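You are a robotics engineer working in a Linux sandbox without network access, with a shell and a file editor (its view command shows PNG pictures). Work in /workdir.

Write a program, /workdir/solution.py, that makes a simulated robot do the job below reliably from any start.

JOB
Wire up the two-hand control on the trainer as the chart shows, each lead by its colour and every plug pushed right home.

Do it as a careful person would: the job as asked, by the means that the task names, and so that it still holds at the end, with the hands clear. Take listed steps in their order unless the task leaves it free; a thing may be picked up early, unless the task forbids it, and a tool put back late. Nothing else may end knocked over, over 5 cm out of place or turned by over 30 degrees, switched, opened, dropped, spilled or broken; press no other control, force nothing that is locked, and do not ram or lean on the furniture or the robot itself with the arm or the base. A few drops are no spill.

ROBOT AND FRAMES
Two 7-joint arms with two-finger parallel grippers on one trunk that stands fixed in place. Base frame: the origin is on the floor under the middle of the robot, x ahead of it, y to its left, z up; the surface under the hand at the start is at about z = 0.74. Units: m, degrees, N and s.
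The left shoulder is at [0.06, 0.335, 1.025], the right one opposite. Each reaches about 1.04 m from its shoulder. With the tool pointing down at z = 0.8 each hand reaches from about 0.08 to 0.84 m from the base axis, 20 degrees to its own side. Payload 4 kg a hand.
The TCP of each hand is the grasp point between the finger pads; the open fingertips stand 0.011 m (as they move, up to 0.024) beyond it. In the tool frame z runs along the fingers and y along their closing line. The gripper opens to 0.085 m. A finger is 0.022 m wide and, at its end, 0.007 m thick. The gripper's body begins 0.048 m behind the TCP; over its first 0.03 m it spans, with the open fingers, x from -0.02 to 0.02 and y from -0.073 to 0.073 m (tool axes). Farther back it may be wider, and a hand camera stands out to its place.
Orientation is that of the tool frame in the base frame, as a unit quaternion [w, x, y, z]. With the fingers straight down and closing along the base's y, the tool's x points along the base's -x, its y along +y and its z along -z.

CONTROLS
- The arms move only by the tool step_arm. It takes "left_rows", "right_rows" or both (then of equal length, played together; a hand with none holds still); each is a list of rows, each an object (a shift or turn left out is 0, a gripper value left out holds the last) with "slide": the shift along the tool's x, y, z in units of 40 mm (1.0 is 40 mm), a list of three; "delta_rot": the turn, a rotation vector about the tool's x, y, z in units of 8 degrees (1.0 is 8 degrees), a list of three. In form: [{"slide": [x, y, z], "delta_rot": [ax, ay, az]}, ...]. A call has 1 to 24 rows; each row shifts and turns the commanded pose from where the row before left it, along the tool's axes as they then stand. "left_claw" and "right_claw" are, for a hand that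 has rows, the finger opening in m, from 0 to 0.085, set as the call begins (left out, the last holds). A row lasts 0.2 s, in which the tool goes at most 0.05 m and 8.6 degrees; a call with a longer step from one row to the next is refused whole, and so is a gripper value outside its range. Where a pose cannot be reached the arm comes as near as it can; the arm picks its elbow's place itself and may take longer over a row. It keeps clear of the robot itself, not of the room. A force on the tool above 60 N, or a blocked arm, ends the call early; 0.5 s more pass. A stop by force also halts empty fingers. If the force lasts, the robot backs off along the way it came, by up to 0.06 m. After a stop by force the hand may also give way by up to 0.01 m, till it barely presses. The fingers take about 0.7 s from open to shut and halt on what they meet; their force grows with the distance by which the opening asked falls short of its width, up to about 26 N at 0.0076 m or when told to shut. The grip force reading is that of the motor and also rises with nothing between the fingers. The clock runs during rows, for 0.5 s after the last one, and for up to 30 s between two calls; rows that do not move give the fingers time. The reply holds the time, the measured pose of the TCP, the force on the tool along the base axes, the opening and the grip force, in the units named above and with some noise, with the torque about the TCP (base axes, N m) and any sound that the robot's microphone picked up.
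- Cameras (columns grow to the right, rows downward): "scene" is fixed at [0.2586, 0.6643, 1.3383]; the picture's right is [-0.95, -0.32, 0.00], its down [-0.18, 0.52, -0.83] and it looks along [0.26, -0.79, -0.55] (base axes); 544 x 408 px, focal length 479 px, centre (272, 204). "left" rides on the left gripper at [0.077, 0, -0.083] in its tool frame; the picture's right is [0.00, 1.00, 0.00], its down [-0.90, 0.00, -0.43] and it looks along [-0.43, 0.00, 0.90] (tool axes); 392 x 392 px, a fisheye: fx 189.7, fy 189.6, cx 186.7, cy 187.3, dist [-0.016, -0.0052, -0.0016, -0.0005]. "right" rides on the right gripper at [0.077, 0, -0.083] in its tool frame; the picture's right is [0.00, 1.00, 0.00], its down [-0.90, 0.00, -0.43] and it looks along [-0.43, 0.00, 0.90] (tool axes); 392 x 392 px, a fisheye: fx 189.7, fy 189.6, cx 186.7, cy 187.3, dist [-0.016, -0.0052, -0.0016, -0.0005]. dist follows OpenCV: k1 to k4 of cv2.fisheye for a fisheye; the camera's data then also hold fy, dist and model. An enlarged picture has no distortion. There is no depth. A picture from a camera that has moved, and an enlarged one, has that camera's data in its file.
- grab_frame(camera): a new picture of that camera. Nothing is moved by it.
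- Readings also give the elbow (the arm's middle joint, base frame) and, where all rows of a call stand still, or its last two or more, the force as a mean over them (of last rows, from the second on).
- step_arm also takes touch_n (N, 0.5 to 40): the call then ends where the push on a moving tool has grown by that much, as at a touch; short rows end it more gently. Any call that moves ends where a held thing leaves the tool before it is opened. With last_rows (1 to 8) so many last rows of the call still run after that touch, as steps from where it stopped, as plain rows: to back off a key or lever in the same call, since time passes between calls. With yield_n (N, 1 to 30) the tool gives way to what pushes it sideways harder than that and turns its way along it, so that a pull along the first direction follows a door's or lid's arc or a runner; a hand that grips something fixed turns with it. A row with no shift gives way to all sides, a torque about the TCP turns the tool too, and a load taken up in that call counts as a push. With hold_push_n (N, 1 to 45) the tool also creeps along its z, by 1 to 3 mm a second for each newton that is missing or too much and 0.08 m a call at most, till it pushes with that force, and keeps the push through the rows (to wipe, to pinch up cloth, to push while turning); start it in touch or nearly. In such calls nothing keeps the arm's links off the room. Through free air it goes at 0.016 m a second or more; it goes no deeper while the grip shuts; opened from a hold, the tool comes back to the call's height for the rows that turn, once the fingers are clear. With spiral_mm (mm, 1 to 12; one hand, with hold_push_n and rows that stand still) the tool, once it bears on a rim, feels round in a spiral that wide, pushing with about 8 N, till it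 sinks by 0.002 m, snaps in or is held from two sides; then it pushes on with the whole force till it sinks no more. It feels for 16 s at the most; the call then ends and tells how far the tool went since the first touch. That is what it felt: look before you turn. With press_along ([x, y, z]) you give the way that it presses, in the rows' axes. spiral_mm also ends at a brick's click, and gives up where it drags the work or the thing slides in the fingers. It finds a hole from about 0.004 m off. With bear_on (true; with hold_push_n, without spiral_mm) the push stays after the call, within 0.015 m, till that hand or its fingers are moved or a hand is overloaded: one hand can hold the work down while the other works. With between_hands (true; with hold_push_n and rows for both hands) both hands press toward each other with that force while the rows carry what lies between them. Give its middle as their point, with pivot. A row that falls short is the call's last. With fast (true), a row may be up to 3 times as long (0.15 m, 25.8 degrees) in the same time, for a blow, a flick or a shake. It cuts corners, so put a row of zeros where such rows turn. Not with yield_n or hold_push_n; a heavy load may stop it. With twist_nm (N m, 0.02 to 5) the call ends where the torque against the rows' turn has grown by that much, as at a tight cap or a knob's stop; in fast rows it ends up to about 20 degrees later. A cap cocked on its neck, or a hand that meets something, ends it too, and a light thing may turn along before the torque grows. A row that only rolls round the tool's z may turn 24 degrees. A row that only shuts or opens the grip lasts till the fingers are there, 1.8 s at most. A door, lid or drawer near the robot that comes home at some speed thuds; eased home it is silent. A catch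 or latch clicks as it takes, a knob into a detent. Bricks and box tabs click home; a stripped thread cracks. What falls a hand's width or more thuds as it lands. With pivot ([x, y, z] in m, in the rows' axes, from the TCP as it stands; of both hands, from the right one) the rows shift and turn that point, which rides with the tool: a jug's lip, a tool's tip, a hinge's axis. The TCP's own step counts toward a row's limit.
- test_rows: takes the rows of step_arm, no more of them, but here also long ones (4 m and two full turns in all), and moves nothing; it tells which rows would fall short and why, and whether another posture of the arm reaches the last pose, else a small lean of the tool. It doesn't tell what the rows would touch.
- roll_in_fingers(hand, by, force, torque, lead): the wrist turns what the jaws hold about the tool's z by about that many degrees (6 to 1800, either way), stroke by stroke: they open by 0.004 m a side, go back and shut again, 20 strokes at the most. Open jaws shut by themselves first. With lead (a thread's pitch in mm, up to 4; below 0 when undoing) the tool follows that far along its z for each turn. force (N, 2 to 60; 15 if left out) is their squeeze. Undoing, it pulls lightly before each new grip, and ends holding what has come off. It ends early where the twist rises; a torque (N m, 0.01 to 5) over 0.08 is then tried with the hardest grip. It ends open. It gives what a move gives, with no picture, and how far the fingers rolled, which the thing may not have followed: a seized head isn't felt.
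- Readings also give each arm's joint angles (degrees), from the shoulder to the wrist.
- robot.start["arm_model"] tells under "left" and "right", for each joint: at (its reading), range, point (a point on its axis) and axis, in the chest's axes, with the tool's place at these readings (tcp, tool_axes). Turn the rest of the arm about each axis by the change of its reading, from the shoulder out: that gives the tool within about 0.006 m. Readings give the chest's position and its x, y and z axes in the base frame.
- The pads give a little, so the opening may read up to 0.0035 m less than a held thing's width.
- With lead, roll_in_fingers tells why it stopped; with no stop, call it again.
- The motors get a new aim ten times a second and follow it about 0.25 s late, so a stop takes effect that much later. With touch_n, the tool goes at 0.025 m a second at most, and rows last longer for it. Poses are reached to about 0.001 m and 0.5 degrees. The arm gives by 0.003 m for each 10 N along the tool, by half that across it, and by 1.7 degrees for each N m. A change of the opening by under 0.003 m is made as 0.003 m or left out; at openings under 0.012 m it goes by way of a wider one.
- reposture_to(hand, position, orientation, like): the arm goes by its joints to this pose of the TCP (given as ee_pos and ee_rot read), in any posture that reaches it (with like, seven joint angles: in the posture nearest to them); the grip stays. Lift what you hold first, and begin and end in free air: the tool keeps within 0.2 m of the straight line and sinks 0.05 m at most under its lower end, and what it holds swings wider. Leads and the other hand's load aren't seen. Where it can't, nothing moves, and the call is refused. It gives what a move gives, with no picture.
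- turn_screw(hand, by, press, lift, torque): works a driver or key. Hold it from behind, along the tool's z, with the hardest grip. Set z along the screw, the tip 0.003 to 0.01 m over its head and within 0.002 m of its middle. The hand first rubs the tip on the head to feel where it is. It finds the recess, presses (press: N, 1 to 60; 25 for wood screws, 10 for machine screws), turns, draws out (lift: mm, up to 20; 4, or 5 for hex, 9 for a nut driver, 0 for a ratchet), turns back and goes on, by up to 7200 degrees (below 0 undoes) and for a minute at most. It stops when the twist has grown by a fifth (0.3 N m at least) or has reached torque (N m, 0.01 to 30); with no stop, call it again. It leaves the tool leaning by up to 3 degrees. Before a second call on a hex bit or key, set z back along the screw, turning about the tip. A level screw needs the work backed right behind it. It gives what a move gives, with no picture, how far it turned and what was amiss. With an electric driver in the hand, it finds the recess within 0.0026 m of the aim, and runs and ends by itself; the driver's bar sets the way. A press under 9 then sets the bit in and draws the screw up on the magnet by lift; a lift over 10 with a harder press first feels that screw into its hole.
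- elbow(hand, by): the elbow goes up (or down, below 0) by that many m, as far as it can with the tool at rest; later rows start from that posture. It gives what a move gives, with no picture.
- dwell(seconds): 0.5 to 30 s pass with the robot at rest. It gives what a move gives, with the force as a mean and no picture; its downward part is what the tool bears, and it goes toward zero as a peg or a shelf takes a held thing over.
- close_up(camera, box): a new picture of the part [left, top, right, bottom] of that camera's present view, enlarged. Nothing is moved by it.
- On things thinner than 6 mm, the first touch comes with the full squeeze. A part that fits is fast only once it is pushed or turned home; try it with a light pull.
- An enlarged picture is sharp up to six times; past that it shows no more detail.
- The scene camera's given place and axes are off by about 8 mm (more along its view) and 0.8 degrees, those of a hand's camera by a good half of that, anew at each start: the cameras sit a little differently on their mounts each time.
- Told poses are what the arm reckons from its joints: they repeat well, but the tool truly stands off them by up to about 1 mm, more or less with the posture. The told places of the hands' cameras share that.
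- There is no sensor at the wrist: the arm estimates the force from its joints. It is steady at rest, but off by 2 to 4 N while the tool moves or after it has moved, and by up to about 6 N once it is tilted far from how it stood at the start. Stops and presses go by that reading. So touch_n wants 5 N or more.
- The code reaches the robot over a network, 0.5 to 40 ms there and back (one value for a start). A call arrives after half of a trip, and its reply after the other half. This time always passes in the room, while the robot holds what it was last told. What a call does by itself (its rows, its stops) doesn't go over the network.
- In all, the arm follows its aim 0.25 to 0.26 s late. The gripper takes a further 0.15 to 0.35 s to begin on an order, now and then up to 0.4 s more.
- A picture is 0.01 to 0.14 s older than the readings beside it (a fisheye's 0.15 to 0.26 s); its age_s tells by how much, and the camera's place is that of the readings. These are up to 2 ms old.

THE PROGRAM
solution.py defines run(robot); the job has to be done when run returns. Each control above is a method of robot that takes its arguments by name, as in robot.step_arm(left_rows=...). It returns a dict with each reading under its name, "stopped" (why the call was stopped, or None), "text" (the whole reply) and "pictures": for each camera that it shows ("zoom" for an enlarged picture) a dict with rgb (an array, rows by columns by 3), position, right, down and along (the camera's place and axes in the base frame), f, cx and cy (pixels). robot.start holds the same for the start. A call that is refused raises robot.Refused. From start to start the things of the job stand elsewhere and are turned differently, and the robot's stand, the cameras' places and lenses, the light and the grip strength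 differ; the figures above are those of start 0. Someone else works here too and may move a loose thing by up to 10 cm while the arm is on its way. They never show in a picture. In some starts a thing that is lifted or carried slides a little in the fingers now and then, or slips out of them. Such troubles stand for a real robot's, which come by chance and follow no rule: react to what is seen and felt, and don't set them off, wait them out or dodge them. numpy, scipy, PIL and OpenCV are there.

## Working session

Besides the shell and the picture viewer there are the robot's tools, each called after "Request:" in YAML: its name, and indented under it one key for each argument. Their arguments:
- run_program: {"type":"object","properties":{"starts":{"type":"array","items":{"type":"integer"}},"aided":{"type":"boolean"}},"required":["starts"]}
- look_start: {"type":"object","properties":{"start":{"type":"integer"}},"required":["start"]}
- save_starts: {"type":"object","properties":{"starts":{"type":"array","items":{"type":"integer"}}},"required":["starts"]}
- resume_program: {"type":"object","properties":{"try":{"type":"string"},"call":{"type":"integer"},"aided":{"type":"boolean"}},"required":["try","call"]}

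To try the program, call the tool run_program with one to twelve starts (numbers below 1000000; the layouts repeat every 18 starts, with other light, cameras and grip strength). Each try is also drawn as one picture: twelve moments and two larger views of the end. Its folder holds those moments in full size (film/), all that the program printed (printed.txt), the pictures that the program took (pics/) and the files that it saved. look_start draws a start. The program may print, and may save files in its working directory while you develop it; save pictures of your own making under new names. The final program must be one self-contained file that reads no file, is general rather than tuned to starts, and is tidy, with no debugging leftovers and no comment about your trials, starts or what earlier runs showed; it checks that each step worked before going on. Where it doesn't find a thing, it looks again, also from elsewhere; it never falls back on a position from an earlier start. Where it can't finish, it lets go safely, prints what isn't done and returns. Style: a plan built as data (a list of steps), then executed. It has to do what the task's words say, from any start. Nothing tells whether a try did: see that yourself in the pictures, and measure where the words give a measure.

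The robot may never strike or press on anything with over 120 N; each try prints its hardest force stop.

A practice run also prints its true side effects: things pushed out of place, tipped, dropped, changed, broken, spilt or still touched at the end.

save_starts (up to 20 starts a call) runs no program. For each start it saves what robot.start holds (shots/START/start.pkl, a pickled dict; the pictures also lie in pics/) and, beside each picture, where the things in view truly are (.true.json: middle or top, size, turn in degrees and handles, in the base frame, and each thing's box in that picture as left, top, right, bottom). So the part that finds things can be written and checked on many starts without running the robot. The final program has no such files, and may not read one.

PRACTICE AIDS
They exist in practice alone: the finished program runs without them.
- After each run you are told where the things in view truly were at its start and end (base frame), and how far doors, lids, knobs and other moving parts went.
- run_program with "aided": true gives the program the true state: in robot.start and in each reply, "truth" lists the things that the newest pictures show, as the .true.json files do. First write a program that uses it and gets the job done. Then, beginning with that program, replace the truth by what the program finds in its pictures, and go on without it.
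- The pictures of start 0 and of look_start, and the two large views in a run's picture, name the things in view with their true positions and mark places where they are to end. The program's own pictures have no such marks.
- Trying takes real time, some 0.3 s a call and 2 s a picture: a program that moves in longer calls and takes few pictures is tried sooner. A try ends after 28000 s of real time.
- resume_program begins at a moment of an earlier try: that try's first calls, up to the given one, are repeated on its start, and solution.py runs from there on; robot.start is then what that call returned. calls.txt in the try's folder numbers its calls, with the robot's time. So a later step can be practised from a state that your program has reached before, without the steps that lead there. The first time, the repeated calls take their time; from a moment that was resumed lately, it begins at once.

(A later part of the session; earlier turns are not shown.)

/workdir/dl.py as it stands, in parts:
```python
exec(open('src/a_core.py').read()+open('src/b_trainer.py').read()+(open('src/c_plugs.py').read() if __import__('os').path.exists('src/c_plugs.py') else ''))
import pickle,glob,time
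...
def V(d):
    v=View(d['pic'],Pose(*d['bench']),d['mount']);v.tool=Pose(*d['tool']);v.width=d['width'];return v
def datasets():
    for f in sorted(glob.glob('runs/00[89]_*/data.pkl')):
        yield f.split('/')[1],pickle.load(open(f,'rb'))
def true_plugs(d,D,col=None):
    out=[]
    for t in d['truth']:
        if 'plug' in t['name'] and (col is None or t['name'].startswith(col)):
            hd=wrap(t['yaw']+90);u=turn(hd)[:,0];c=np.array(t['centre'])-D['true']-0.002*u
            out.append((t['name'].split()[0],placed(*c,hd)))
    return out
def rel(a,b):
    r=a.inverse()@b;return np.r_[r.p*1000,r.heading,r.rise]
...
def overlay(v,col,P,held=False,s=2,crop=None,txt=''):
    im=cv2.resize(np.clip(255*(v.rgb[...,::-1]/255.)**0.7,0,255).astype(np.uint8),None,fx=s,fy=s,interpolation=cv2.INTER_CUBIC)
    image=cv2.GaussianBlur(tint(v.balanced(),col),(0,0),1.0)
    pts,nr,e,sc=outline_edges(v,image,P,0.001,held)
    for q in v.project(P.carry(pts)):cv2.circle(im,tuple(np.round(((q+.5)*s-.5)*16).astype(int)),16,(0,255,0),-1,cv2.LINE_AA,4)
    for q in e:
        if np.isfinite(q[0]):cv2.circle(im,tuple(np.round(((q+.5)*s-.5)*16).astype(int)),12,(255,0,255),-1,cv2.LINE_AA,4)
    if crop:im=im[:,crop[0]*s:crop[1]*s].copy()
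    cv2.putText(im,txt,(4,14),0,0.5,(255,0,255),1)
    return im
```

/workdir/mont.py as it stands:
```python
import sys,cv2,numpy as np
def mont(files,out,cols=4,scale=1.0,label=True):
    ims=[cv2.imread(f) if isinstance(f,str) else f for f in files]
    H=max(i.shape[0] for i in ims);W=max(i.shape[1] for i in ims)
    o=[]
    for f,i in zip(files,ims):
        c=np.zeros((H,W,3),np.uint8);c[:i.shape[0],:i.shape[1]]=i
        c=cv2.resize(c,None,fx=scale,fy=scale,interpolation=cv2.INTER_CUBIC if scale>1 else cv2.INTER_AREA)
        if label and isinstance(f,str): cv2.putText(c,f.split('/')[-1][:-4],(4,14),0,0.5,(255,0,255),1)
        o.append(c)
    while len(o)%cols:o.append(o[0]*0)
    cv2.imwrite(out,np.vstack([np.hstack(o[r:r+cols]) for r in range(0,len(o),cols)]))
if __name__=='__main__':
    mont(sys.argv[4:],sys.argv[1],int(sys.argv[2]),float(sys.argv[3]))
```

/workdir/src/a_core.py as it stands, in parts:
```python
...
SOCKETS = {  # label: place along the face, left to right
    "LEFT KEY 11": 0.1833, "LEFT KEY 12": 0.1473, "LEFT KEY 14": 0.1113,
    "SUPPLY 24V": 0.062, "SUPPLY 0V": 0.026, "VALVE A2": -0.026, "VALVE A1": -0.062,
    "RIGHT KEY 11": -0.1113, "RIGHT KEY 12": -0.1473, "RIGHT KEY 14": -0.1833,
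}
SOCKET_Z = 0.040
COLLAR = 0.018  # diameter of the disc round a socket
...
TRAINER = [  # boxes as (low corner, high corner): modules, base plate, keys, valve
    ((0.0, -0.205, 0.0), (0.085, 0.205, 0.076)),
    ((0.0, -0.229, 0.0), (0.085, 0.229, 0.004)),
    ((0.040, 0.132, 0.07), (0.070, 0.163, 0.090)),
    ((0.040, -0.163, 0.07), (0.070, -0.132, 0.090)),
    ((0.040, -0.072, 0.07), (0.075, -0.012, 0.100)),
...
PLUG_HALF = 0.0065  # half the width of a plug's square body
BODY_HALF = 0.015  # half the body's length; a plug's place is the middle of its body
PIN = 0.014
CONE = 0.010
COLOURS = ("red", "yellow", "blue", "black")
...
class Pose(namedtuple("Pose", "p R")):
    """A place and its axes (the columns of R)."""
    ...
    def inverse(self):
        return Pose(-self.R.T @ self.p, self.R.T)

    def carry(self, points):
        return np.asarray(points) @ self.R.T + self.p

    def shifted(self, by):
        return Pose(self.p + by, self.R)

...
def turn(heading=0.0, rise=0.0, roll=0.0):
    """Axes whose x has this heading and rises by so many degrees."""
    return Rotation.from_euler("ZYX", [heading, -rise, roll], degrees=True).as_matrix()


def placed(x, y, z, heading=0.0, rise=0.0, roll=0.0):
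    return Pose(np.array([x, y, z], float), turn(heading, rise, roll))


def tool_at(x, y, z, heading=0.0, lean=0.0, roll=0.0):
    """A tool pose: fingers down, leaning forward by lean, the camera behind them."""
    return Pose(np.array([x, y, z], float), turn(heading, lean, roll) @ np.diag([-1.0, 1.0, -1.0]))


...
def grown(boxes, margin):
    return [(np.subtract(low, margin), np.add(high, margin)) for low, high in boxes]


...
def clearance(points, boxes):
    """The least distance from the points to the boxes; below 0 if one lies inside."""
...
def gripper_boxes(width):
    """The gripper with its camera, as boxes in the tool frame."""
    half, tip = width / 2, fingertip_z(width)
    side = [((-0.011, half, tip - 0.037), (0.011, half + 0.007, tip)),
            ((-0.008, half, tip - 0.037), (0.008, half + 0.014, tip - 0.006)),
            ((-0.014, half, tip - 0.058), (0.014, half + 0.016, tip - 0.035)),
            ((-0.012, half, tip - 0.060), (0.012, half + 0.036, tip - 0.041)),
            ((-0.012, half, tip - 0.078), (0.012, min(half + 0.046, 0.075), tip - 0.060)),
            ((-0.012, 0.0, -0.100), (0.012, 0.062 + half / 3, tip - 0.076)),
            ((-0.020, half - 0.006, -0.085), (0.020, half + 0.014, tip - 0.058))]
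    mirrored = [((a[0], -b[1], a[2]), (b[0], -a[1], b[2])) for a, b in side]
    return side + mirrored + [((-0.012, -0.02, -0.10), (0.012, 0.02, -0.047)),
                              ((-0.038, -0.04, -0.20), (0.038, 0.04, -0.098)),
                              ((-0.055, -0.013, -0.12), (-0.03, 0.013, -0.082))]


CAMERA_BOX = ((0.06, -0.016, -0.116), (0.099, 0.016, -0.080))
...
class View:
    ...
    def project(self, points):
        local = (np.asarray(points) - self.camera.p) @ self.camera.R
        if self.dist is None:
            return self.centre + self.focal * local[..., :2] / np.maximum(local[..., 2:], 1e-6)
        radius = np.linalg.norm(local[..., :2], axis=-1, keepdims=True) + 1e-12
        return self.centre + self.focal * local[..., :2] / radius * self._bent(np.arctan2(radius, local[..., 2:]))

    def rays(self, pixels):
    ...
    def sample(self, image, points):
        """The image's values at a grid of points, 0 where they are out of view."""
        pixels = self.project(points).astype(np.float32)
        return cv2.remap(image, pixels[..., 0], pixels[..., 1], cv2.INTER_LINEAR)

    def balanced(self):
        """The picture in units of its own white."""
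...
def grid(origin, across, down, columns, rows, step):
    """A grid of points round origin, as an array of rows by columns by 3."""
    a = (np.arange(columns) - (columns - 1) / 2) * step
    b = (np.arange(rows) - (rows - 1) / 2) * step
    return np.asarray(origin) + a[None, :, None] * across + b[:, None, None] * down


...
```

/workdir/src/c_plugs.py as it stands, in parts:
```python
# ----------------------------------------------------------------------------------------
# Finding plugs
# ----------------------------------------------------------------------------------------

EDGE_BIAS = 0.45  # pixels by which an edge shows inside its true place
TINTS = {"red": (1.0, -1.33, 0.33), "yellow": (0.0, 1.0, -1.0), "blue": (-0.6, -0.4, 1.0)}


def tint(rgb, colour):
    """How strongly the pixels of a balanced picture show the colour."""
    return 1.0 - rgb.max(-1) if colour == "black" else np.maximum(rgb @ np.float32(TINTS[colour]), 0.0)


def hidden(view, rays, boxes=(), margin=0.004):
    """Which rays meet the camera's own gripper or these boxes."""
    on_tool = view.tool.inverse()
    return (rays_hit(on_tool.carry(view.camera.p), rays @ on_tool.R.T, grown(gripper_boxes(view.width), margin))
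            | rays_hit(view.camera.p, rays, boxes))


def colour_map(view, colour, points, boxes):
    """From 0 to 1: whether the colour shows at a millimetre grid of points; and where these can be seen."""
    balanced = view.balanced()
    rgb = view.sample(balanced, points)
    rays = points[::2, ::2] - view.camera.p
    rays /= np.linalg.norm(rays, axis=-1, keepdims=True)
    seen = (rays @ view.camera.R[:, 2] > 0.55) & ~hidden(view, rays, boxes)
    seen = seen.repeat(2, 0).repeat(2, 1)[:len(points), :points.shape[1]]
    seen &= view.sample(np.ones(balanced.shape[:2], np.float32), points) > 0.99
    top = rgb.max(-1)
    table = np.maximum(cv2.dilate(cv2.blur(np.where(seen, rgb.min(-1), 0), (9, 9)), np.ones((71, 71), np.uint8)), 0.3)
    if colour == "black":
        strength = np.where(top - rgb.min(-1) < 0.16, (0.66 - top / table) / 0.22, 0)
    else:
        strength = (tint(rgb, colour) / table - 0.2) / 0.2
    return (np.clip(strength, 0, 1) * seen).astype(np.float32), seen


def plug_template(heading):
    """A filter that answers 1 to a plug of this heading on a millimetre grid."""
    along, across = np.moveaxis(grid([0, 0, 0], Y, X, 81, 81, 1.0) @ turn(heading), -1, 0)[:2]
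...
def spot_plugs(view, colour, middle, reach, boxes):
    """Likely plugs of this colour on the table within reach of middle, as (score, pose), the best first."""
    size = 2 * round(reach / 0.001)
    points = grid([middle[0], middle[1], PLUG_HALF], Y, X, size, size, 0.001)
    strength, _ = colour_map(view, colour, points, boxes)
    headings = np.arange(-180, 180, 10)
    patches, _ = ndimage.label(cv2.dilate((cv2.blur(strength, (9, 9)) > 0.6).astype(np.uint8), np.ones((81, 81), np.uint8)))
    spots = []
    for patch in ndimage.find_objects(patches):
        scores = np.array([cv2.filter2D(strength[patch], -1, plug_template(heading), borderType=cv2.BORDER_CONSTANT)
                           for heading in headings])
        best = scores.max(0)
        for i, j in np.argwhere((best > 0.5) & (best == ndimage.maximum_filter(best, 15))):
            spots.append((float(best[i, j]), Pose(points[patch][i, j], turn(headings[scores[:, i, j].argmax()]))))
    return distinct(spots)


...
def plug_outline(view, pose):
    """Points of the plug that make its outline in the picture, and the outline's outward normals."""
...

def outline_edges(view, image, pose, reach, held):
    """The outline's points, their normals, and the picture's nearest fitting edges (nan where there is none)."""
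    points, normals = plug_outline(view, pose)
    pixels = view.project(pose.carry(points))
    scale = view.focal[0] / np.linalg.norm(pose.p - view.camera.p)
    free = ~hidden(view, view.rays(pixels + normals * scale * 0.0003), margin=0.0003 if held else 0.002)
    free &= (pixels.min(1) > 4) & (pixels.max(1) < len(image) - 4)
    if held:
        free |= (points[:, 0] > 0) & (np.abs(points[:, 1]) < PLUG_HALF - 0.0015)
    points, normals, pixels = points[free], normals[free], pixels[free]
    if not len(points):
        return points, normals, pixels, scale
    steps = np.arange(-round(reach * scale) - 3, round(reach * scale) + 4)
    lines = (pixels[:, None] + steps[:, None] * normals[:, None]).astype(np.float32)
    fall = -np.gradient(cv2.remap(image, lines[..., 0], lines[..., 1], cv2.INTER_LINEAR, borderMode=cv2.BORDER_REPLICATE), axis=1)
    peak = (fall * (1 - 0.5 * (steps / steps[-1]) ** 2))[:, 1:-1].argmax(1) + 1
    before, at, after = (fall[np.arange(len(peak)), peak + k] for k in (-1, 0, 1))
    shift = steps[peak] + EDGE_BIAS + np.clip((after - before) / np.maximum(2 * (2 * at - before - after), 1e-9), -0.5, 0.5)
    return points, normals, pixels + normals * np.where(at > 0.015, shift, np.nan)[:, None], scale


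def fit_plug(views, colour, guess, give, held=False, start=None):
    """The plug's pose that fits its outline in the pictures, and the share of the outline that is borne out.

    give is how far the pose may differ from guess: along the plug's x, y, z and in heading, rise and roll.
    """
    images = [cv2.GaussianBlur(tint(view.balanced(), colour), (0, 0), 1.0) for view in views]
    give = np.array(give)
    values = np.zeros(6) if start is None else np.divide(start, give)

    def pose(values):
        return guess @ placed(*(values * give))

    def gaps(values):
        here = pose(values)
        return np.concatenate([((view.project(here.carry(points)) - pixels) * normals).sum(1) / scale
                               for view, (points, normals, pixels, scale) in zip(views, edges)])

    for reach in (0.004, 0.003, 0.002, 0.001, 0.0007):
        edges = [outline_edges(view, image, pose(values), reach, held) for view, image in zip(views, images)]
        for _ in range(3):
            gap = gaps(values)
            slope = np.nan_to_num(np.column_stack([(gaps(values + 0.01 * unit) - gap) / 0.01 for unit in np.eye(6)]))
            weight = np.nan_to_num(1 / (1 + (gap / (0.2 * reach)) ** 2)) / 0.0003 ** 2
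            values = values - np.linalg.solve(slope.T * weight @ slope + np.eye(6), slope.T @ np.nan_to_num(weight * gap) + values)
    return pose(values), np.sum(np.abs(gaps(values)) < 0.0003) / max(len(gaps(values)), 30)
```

View /workdir/v/m.png

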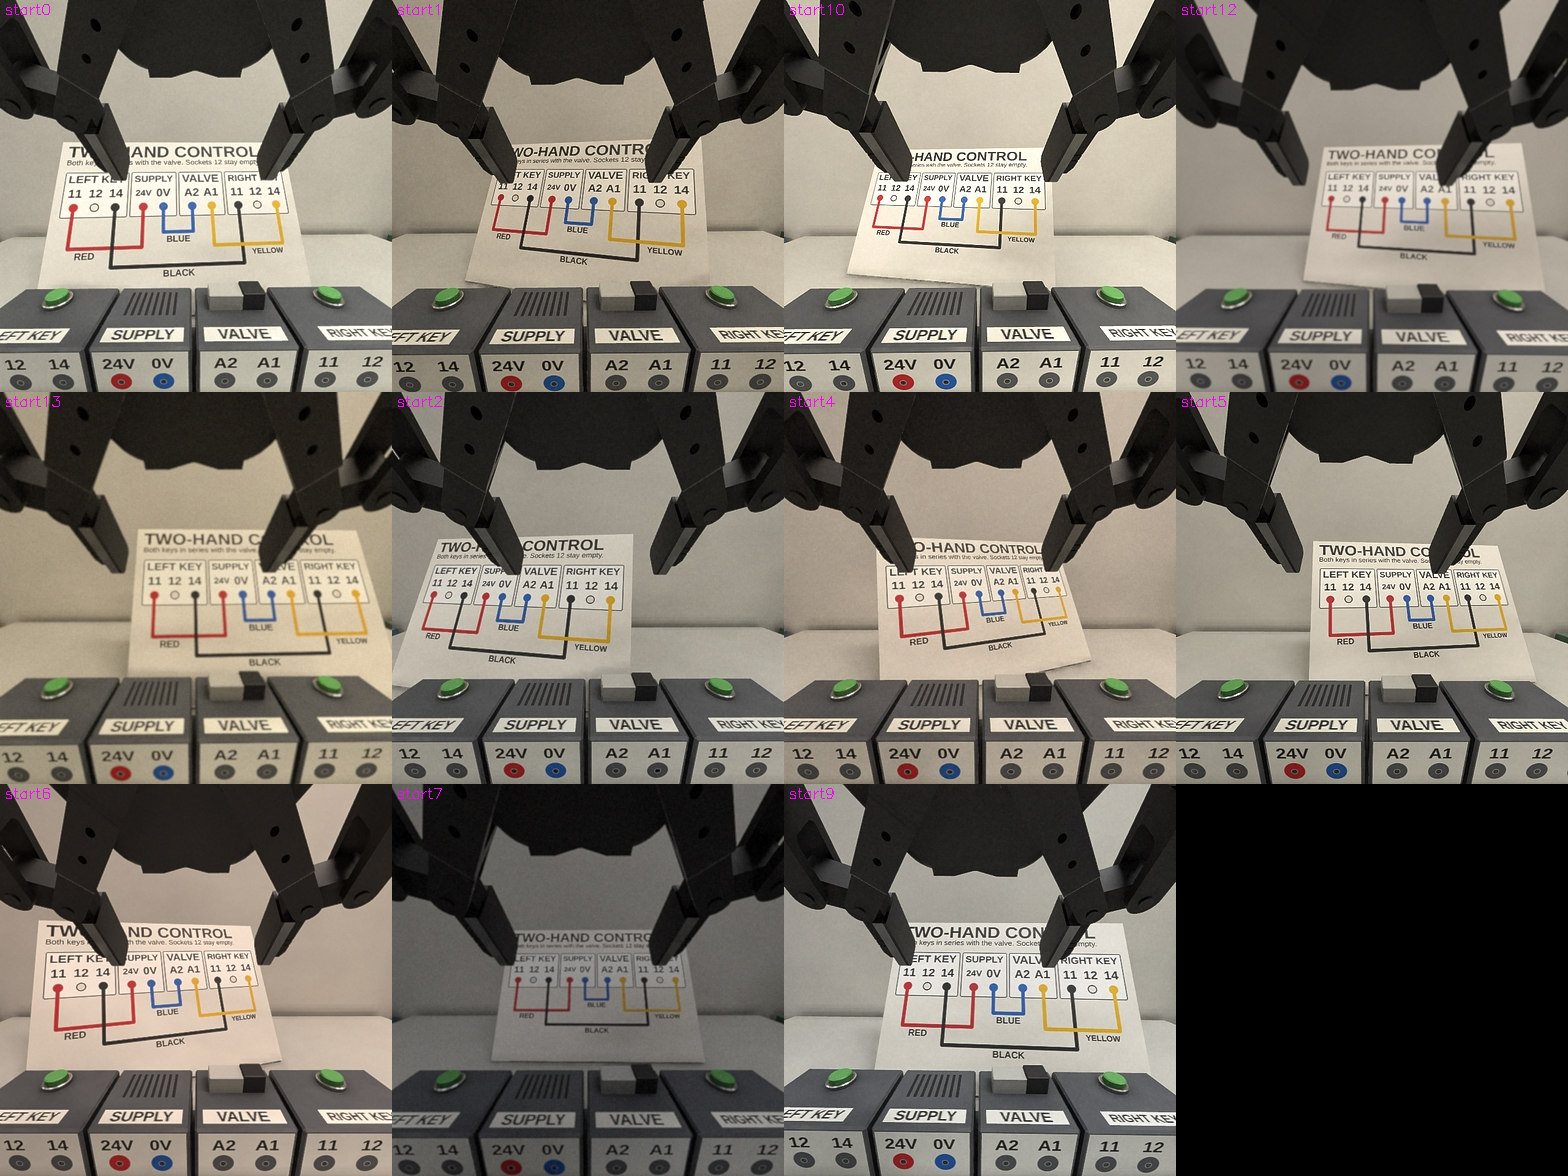

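```bash
cd /workdir && python3 - <<'E'
s=open('src/c_plugs.py').read()
old=s[s.index("def outline_edges"):s.index("def fit_plug")]
new='''def nearest_edges(image, pixels, normals, reach):
    """Where the image falls off most along the normals, within reach of the pixels; nan where it does not."""
    steps = np.arange(-round(reach) - 3, round(reach) + 4)
    lines = (pixels[:, None] + steps[:, None] * normals[:, None]).astype(np.float32)
    values = cv2.remap(image, lines[..., 0], lines[..., 1], cv2.INTER_LINEAR, borderMode=cv2.BORDER_REPLICATE)
    fall = -np.gradient(values, axis=1)
    peak = (fall * (1 - 0.5 * (steps / steps[-1]) ** 2))[:, 1:-1].argmax(1) + 1
    before, at, after = (fall[np.arange(len(peak)), peak + k] for k in (-1, 0, 1))
    shift = steps[peak] + np.clip((after - before) / np.maximum(2 * (2 * at - before - after), 1e-9), -0.5, 0.5)
    return pixels + normals * np.where(at > 0.012, shift + EDGE_BIAS, np.nan)[:, None]


def fit_outline(view, image, outline, guess, give, start=np.zeros(6)):
    """The pose near guess whose outline best fits the image's edges, and the share of it that does.

    outline(pose) gives the outline's points in the thing's own frame and its normals in the picture.
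    give is how far the pose may differ from guess: along its x, y, z and in heading, rise and roll.
    """
    image = cv2.GaussianBlur(image, (0, 0), 1.0)
    scale = view.focal[0] / np.linalg.norm(guess.p - view.camera.p)
    values = np.divide(start, give)

    def pose(values):
        return guess @ placed(*(values * give))

    def gaps(values):
        return ((view.project(pose(values).carry(points)) - edges) * normals).sum(1) / scale

    for reach in (0.004, 0.003, 0.002, 0.001, 0.0007):
        points, normals = outline(pose(values))
        if len(points) < 12:
            return guess, 0.0
        edges = nearest_edges(image, view.project(pose(values).carry(points)), normals, reach * scale)
        for _ in range(3):
            gap = gaps(values)
            slope = np.nan_to_num(np.column_stack([(gaps(values + 0.01 * unit) - gap) / 0.01 for unit in np.eye(6)]))
            weight = np.nan_to_num(1 / (1 + (gap / (0.2 * reach)) ** 2)) / 0.0003 ** 2
            values = values - np.linalg.solve(slope.T * weight @ slope + np.eye(6),
                                              slope.T @ np.nan_to_num(weight * gap) + values)
    return pose(values), np.sum(np.abs(gaps(values)) < 0.0003) / max(len(points), 30)


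def fit_plug(view, colour, guess, give, starts=(np.zeros(6),), held=False):
    """The plug's pose in a close picture and the share of its outline that bears it out."""
    def outline(pose):
        points, normals = plug_outline(view, pose)
        pixels = view.project(pose.carry(points))
        free = ~hidden(view, view.rays(pixels + 2 * normals), margin=0.0003 if held else 0.002)
        if held:
            free &= points[:, 0] < -0.009
            free |= (points[:, 0] > BODY_HALF - 0.002) & (np.abs(points[:, 1]) < PLUG_HALF - 0.001)
        free &= (pixels.min(1) > 4) & (pixels.max(1) < len(view.rgb) - 4)
        return points[free], normals[free]

    image = tint(view.balanced(), colour)
    best = guess, -1.0
    for start in starts:
        fit = fit_outline(view, image, outline, guess, np.array(give), start)
        if fit[1] > best[1] + 0.04:
            best = fit
        if best[1] > 0.93:
            break
    return best


def fit_socket(view, place):
    """The middle of the socket before a held plug, and the share of its collar that bears it out."""
    angles = np.radians(np.arange(-120, 121, 3))
    rim = COLLAR / 2 * (np.outer(np.sin(angles), Y) + np.outer(np.cos(angles), Z))

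    def outline(pose):
        pixels = view.project(pose.carry(rim))
        along = np.gradient(pixels, axis=0)
        normals = along[:, ::-1] * [1, -1] / np.linalg.norm(along, axis=1, keepdims=True)
        normals *= np.sign(((pixels - view.project(pose.p)) * normals).sum(1, keepdims=True))
        free = ~hidden(view, view.rays(pixels + 4 * normals), margin=0.0005)
        return rim[free], normals[free]

    give = np.array([0.0002, 0.002, 0.002, 0.1, 0.1, 0.1])
    pose, share = fit_outline(view, 1 - view.balanced().min(-1), outline, placed(0, place, SOCKET_Z), give)
    return pose.p, share


'''
s=s[:s.index("def outline_edges")]+new
open('src/c_plugs.py','w').write(s)
open('src/d_chart.py','w').write('''# ----------------------------------------------------------------------------------------
# Reading the chart
# ----------------------------------------------------------------------------------------

def read_chart(view):
    """The wiring that the chart shows, as {colour: (left socket, right socket)}, or None.

    The chart draws each lead as a U that hangs from a row of dots, spaced as the sockets are.
    """
    points = grid([0.25, 0, 0.14], -Y, -turn(0, 54)[:, 0], 760, 400, 0.001)
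    rgb = view.sample(view.balanced(), points)
    seen = ~hidden(view, points - view.camera.p, grown(TRAINER, 0.004))
    paper = np.maximum(cv2.morphologyEx(rgb.min(-1), cv2.MORPH_CLOSE, np.ones((21, 21), np.uint8)), 0.3)
    dots = []
    for colour in TINTS:
        strength = cv2.morphologyEx(cv2.GaussianBlur(tint(rgb, colour) / paper, (0, 0), 1.2), cv2.MORPH_TOPHAT,
                                    np.ones((21, 21), np.uint8))
        ink = (strength > 0.2) & seen
        strokes, count = ndimage.label(cv2.dilate(ink.astype(np.uint8), np.ones((15, 15), np.uint8)))
        if not count:
            return None
        wire = np.argwhere(ink & (strokes == np.bincount(strokes[ink]).argmax()))[:, ::-1]
        left = wire[:, 0] < (wire[:, 0].min() + wire[:, 0].max()) / 2
        if left.sum() < 50 or (~left).sum() < 50:
            return None
        dots += [(*leg[leg[:, 1] < leg[:, 1].min() + 11].mean(0), colour) for leg in (wire[left], wire[~left])]
    columns, rows, colours = zip(*sorted(dots))
    columns, labels, places = np.array(columns), list(SOCKETS), np.array(list(SOCKETS.values()))

    def perspective(chosen):
        known = places[list(chosen)]
        a, b, c = np.linalg.lstsq(np.column_stack([known, np.ones(6), -known * columns]), columns, rcond=None)[0]
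        return (a * places + b) / (c * places + 1)

    def misfit(chosen):
        return np.abs(perspective(chosen)[list(chosen)] - columns).max()

    chosen, runner_up = sorted(itertools.combinations(range(len(labels)), 6), key=misfit)[:2]
    row = np.polyfit(columns, rows, 1)
    if misfit(chosen) > min(2.5, 0.7 * misfit(runner_up)) or np.abs(np.polyval(row, columns) - rows).max() > 4:
        return None
    shade = cv2.GaussianBlur(rgb.max(-1) / paper, (0, 0), 1.5)
    shades = ndimage.map_coordinates(shade, [np.polyval(row, perspective(chosen)), perspective(chosen)], order=1)
    rest = sorted(set(range(len(labels))) - set(chosen), key=lambda i: shades[i])
    if shades[rest[1]] > 0.7 * shades[rest[2]]:
        return None
    ends = sorted([*zip(chosen, colours), (rest[0], "black"), (rest[1], "black")])
    return {colour: tuple(labels[i] for i, other in ends if other == colour) for colour in COLOURS}


''')
d=open('dl.py').read()
d=d.replace("(open('src/c_plugs.py').read() if __import__('os').path.exists('src/c_plugs.py') else '')","open('src/c_plugs.py').read()+open('src/d_chart.py').read()")
d=d.replace("    pts,nr,e,sc=outline_edges(v,image,P,0.001,held)\n","    pts,nr=plug_outline(v,P);e=nearest_edges(image,v.project(P.carry(pts)),nr,4)\n")
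open('dl.py','w').write(d)
E
cat > t13.py <<'E'
exec(open('dl.py').read())
from collections import Counter
C=Counter();R=[]
for n,D in datasets():
    for d in D['views']:
        if d['tag'] in('chartz','chart'):
            w=read_chart(V(d));C[d['tag'],str(w)]+=1
            if w is None:print(n,d['tag'],d['side'])
        if d['tag']=='S':
            v=V(d);p,q=fit_socket(v,d['sock'])
            g=v.tool@Pose(*d['inhand']);P,qq=fit_plug(v,d['col'],g,[.003,.002,.002,1.5,4,1.5],held=True)
            tip=P.carry([0.029,0,0]);tt=g.carry([0.029,0,0])
            true_sock=np.array([0,d['sock'],0.04])+D['true']-d['bench'][0]*0-D['true']
            R.append(np.r_[(p-[0,d['sock'],0.04])[1:]*1000,(tip-tt)*1000,rel(g,P)[4],q*10,qq*10,((tip-tt)-(p-[0,d['sock'],0.04]))[2]*1000])
for k in C:print(C[k],k)
R=np.array(R);print('sock y z | tip x y z pitch | shares | dz');print(R.mean(0),R.std(0),R.min(0),R.max(0),sep='\n')
E
python3 t13.py
```

```text
009_start13 chart left
009_start2 chart right
009_start5 chart right
19 ('chart', "{'red': ('LEFT KEY 11', 'SUPPLY 24V'), 'yellow': ('VALVE A1', 'RIGHT KEY 14'), 'blue': ('SUPPLY 0V', 'VALVE A2'), 'black': ('LEFT KEY 14', 'RIGHT KEY 11')}")
22 ('chartz', "{'red': ('LEFT KEY 11', 'SUPPLY 24V'), 'yellow': ('VALVE A1', 'RIGHT KEY 14'), 'blue': ('SUPPLY 0V', 'VALVE A2'), 'black': ('LEFT KEY 14', 'RIGHT KEY 11')}")
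3 ('chart', 'None')
sock y z | tip x y z pitch | shares | dz
[ 0.   0.   0.5  0.1 -0.1 -0.   0.3  9.8 -0.1]
[0.  0.2 1.1 0.7 0.7 0.7 1.4 0.6 0.7]
[ 0.   0.  -2.2 -1.5 -3.1 -3.4  0.   5.7 -3.1]
[ 0.3  1.2  3.4  1.7  1.6  1.6  9.  10.   1.6]
```

```bash
cd /workdir && sed -i 's/((-0.020, half - 0.006, -0.085), (0.020, half + 0.014, tip - 0.058))/((-0.020, 0.007, -0.085), (0.020, half + 0.014, tip - 0.058))/' src/a_core.py && sed -i "s/if d\['tag'\] in('chartz','chart'):/if 0:/" t13.py && python3 t13.py
```

```text
sock y z | tip x y z pitch | shares | dz
[ 0.3  0.5  0.5  0.1 -0.1 -0.   9.2  9.8 -0.5]
[0.3 0.6 1.1 0.7 0.7 0.7 2.  0.6 0.9]
[-0.5 -0.5 -2.2 -1.5 -3.1 -3.4  1.2  5.7 -4.3]
[ 1.1  3.   3.4  1.7  1.6  1.6 10.  10.   1.5]
```

```bash
cd /workdir && cat > t14.py <<'E'
exec(open('dl.py').read())
L=[]
for n,D in datasets():
    for d in D['views']:
        if d['tag']=='S':
            v=V(d);p,q=fit_socket(v,d['sock']);L.append((q,n,v,p,d))
L.sort(key=lambda t:t[0]);ims=[]
for q,n,v,p,d in L[:6]+L[30:66:6]:
    s=3;im=cv2.resize(np.clip(255*(v.rgb[...,::-1]/255.)**0.7,0,255).astype(np.uint8),None,fx=s,fy=s,interpolation=cv2.INTER_CUBIC)
    a=np.radians(np.arange(0,360,6))
    for r in(0.009,0.0025):
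        for w in v.project(p+r*(np.outer(np.sin(a),Y)+np.outer(np.cos(a),Z))):cv2.circle(im,tuple(np.round(((w+.5)*s-.5)*16).astype(int)),14,(0,255,0),-1,cv2.LINE_AA,4)
    im=im[-460:,430:790].copy();cv2.putText(im,f"{n[4:]} {q:.2f} {((p-[0,d['sock'],0.04])*1000).round(1)[1:]}",(4,14),0,0.5,(255,0,255),1);ims.append(im)
mont(ims,'v/m.png',6,0.9)
E
python3 t14.py
```

```text
(no output)
```

View /workdir/v/m.png

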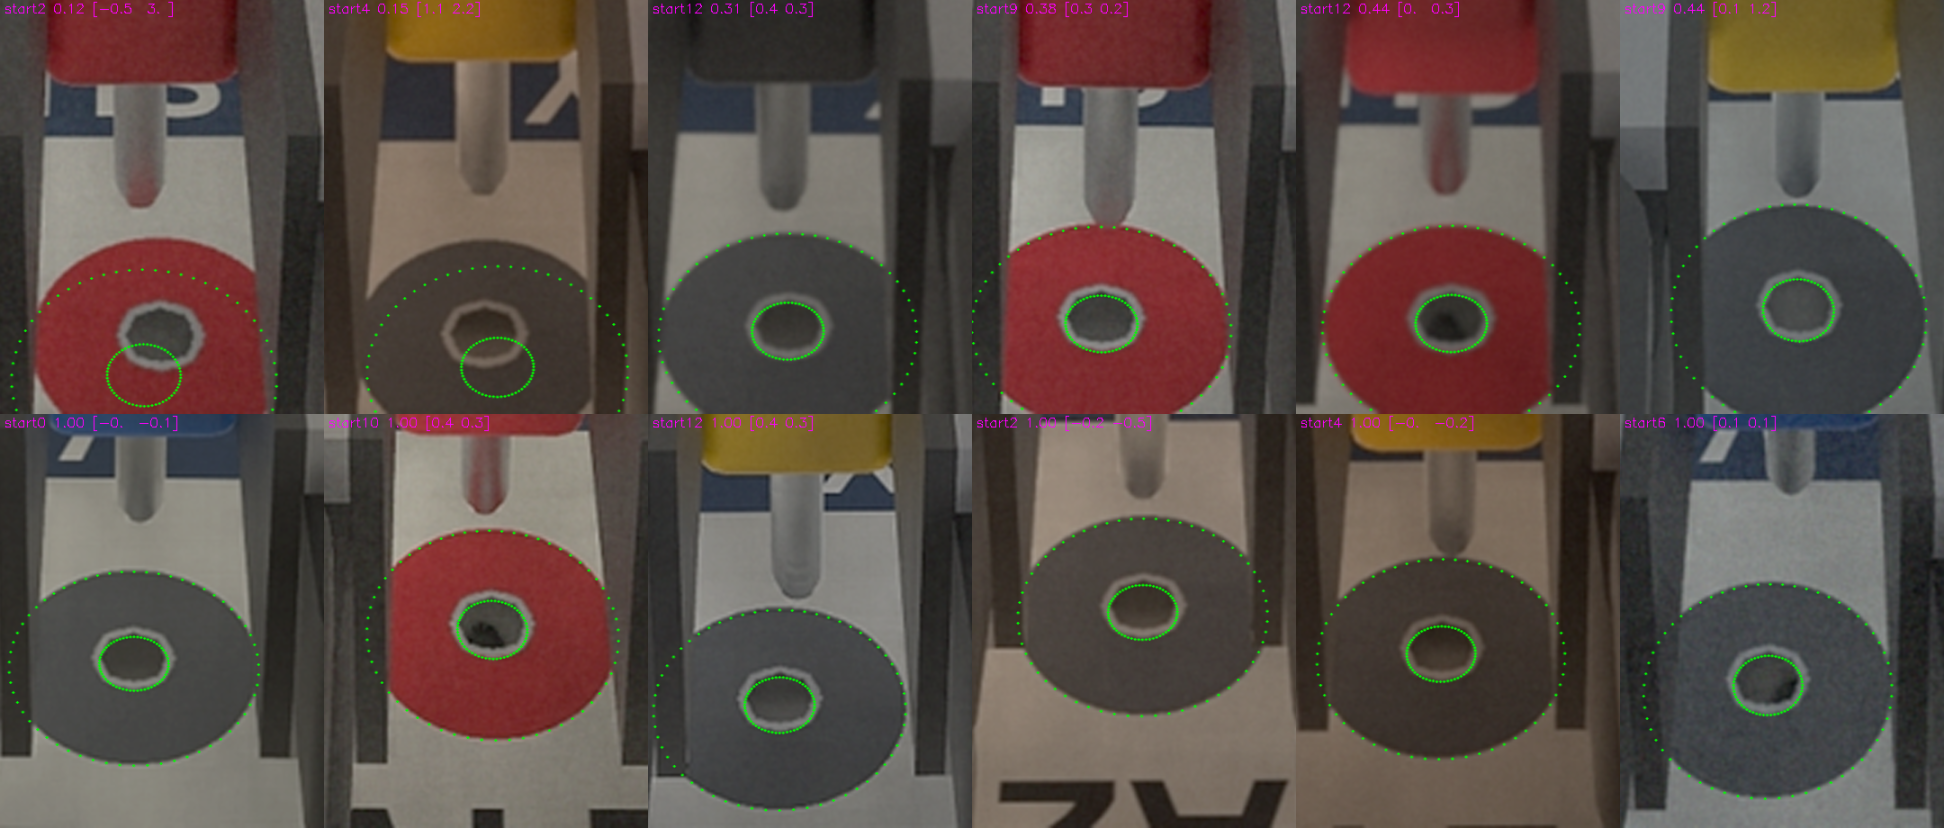

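```bash
cd /workdir && python3 - <<'E'
s=open('src/c_plugs.py').read()
s=s.replace("np.arange(-120, 121, 3)","np.arange(-160, 161, 4)")
s=s.replace("        free &= (pixels.min(1) > 4) & (pixels.max(1) < len(view.rgb) - 4)\n","")
s=s.replace('''        points, normals = outline(pose(values))
        if len(points) < 12:
            return guess, 0.0
        edges = nearest_edges(image, view.project(pose(values).carry(points)), normals, reach * scale)
''','''        points, normals = outline(pose(values))
        pixels = view.project(pose(values).carry(points))
        shown = (pixels.min(1) > 4) & (pixels.max(1) < len(image) - 4)
        if shown.sum() < 12:
            return guess, 0.0
        points, normals = points[shown], normals[shown]
        edges = nearest_edges(image, pixels[shown], normals, reach * scale)
''')
s=s.replace("    return (np.clip(strength, 0, 1) * seen).astype(np.float32), seen","    return (np.clip(strength, 0, 1) * seen).astype(np.float32)").replace("strength, _ = colour_map(","strength = colour_map(").replace("From 0 to 1: whether the colour shows at a millimetre grid of points; and where these can be seen.","From 0 to 1: whether the colour shows at a millimetre grid of points that the boxes do not hide.")
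open('src/c_plugs.py','w').write(s)
E
python3 t13.py
cat > src/e_grips.py <<'E'
# ----------------------------------------------------------------------------------------
# Choosing a grip
# ----------------------------------------------------------------------------------------

Grip = namedtuple("Grip", "tool opening spot on_cord")


class Patch:
    """What lies on the table round a place, colour by colour, on a millimetre grid."""

    def __init__(self, view, middle, reach, boxes):
        size = 2 * round(reach / 0.001)
        self.points = grid([middle[0], middle[1], PLUG_HALF], Y, X, size, size, 0.001)
        self.maps = {colour: colour_map(view, colour, self.points, boxes) for colour in COLOURS}

    def at(self, image, points):
        """The image's values under these points."""
        cells = (np.asarray(points)[..., :2] - self.points[0, 0, :2]) / 0.001
        return ndimage.map_coordinates(image.astype(np.float32), np.moveaxis(cells, -1, 0), order=1)

    def others(self, colour):
        """Where leads of other colours lie."""
        return np.max([self.maps[other] for other in COLOURS if other != colour], 0) > 0.5

    def clutter(self, colour, plug):
        """Where other cords and where other plugs lie."""
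        along, across = np.moveaxis(plug.inverse().carry(self.points), -1, 0)[:2]
        itself = (np.abs(across) < PLUG_HALF + 0.003) & (along > -0.06) & (along < BODY_HALF + PIN + 0.002)
        pin = (np.abs(across) < 0.005) & (along > 0) & (along < BODY_HALF + PIN + 0.002)
        lying = ((self.others(colour) & ~pin) | ((self.maps[colour] > 0.5) & ~itself)).astype(np.uint8)
        lying = cv2.morphologyEx(lying, cv2.MORPH_OPEN, np.ones((3, 3), np.uint8))
        disc = cv2.getStructuringElement(cv2.MORPH_ELLIPSE, (9, 9))
        return lying, cv2.dilate(cv2.morphologyEx(lying, cv2.MORPH_OPEN, disc), np.ones((5, 5), np.uint8))

    def follow_cord(self, colour, plug):
        """Places on the plug's cord, a centimetre apart and headed toward the plug."""
        here, heading, places = plug.carry([-BODY_HALF - CONE, 0, 0]), plug.heading, []
        bends = np.arange(-30, 31, 5)
        for _ in range(8):
            ways = np.array([-turn(heading + bend)[:, 0] for bend in bends])
            lines = here + ways[:, None] * np.linspace(0.005, 0.015, 6)[:, None]
            strength = self.at(self.maps[colour], lines).mean(1)
            if strength.max() < 0.15:
                break
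            heading += np.average(bends, weights=strength ** 4)
            here = here - 0.01 * turn(heading)[:, 0]
            places.append(placed(here[0], here[1], 0.003, heading))
        return places


def gripper_points(width):
    """Points all over the gripper and its camera, in the tool frame."""
    clouds = []
    for low, high in gripper_boxes(width) + [CAMERA_BOX]:
        pitch = 0.004 if high[2] > 0 else 0.012
        axes = [np.linspace(a, b, 2 + int((b - a) / pitch)) for a, b in zip(low, high)]
        clouds.append(np.stack(np.meshgrid(*axes), -1).reshape(-1, 3))
    return np.vstack(clouds)


def grips(plug, cord, patch, colour, boxes):
    """The grips that keep clear of the boxes and of other plugs, the plainest first."""
    cords, plugs = patch.clutter(colour, plug)
    flat = placed(*plug.p[:2], PLUG_HALF, plug.heading)
    spots = [(cost, flat @ placed(along, 0, 0), False) for along, cost in ((-0.001, 0), (-0.005, 1), (0.003, 1.5), (-0.01, 6))]
    spots += [(13 + 1.5 * i, spot, True) for i, spot in enumerate(cord)]
    options = [(cost + (skew / 13) ** 2 + (lean / 8) ** 2 / 1.5 + abs(roll) / 1.3 + (slack < 0.01) * 2 + (floor > 0.002) * 1.5,
                spot, on_cord, skew, lean, roll, slack, floor)
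               for (cost, spot, on_cord), skew, lean, roll, slack, floor in itertools.product(
                   spots, (0, -10, 10, -20, 20, -30, 30), (0, 10, 20, 30, -15), (0, -12, 12), (0.016, 0.008), (0.0015, 0.0048))
               if not (on_cord and (roll or floor > 0.002))]
    clouds = {}
    for _, spot, on_cord, skew, lean, roll, slack, floor in sorted(options, key=lambda option: option[0]):
        width = 0.004 if on_cord else 2 * PLUG_HALF
        opening = round(width / np.cos(np.radians(skew)) + 0.022 * np.tan(np.radians(abs(skew))) + slack, 3)
        opening = max(opening, 0.014)
        if (opening, width) not in clouds:
            clouds[opening, width] = np.vstack([gripper_points(opening), gripper_points(width)])
        tool = tool_at(*spot.p, spot.heading + skew, lean, roll)
        sunk = (floor - on_cord * 0.001 - lean * 0.00004) - tool.carry(clouds[opening, width])[:, 2].min()
        tool = tool.shifted(tool.R[:, 2] * sunk / tool.R[2, 2])
        points = tool.carry(clouds[opening, width])
        low = points[points[:, 2] < 0.015]
        if (clearance(points, boxes) > 0.004 and patch.at(plugs, low).max() < 0.5
                and (floor > 0.002 or patch.at(cords, low[low[:, 2] < 0.0045]).max() < 0.5)):
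            yield Grip(tool, opening, spot, on_cord)


E
cat > t15.py <<'E'
exec(open('dl.py').read());exec(open('src/e_grips.py').read())
import json
class P0:
    def clutter(s,*a):return None,None
    def at(s,i,p):return np.zeros(len(p)+1)
for i in range(18):
    T={(t['name'],tuple(t['centre'])):t for c in ['scene','left','right'] for t in json.load(open(f'shots/{i}/pics/000_{c}.true.json'))['things']}.values()
    keys=[t['centre'] for t in T if 'key' in t['name']];o=np.array([keys[0][0]-0.055,np.mean([k[1] for k in keys]),0.74]);out=[]
    for col,pl in true_plugs({'truth':T},{'true':o}):
        cord=[pl@placed(-0.035-0.01*k,0,-0.003) for k in range(5)];t0=time.time()
        g=next(grips(pl,cord,P0(),col,TRAINER),None)
        if g is None:out.append(f'{col} NONE {pl.p[:2].round(3)}');continue
        r=pl.inverse()@Pose(g.tool.p,g.tool.R@np.diag([-1,1,-1]));e=Rotation.from_matrix(r.R).as_euler('ZYX',degrees=True)
        al=(pl.inverse()@g.spot).p[0]*1000
        if abs(e).max()>1 or abs(al+1)>1:out.append(f'{col} ({pl.p[0]:.3f},{pl.p[1]:.3f},{pl.heading:.0f}) along {al:.0f} skew {e[0]:.0f} lean {-e[1]:.0f} roll {e[2]:.0f} w {g.opening} {time.time()-t0:.1f}s')
    if out:print(i,' | '.join(out))
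E
python3 t15.py
```

```text
sock y z | tip x y z pitch | shares | dz
[ 0.3  0.4  0.5  0.1 -0.1 -0.   9.6  9.8 -0.4]
[0.3 0.5 1.1 0.7 0.7 0.7 0.8 0.6 0.8]
[-0.4 -0.5 -2.2 -1.5 -3.1 -3.4  5.7  5.7 -4.3]
[ 0.7  1.8  3.4  1.7  1.6  1.6 10.  10.   1.5]
0 red (-0.017,0.225,7) along -1 skew 0 lean 10 roll -0 w 0.029 0.0s
2 red (0.038,0.262,19) along -1 skew 10 lean -15 roll 0 w 0.033 0.2s | blue (-0.028,-0.015,-13) along -1 skew 10 lean -0 roll 0 w 0.033 0.0s
5 red (0.024,0.236,10) along -45 skew -0 lean 10 roll 0 w 0.02 2.4s
8 red (0.010,0.264,13) along -1 skew 20 lean -15 roll 0 w 0.038 0.3s
9 blue (-0.041,-0.119,27) along -1 skew -10 lean -0 roll 0 w 0.033 0.0s
10 yellow (-0.036,-0.240,-32) along -5 skew 10 lean -0 roll 0 w 0.033 0.0s
11 red (-0.023,0.250,19) along -5 skew -10 lean -0 roll 0 w 0.033 0.0s
12 yellow (0.032,-0.258,-28) along -1 skew -10 lean -15 roll 0 w 0.033 0.1s
14 yellow (0.026,-0.263,-29) along -1 skew -0 lean -15 roll -0 w 0.029 0.1s
```

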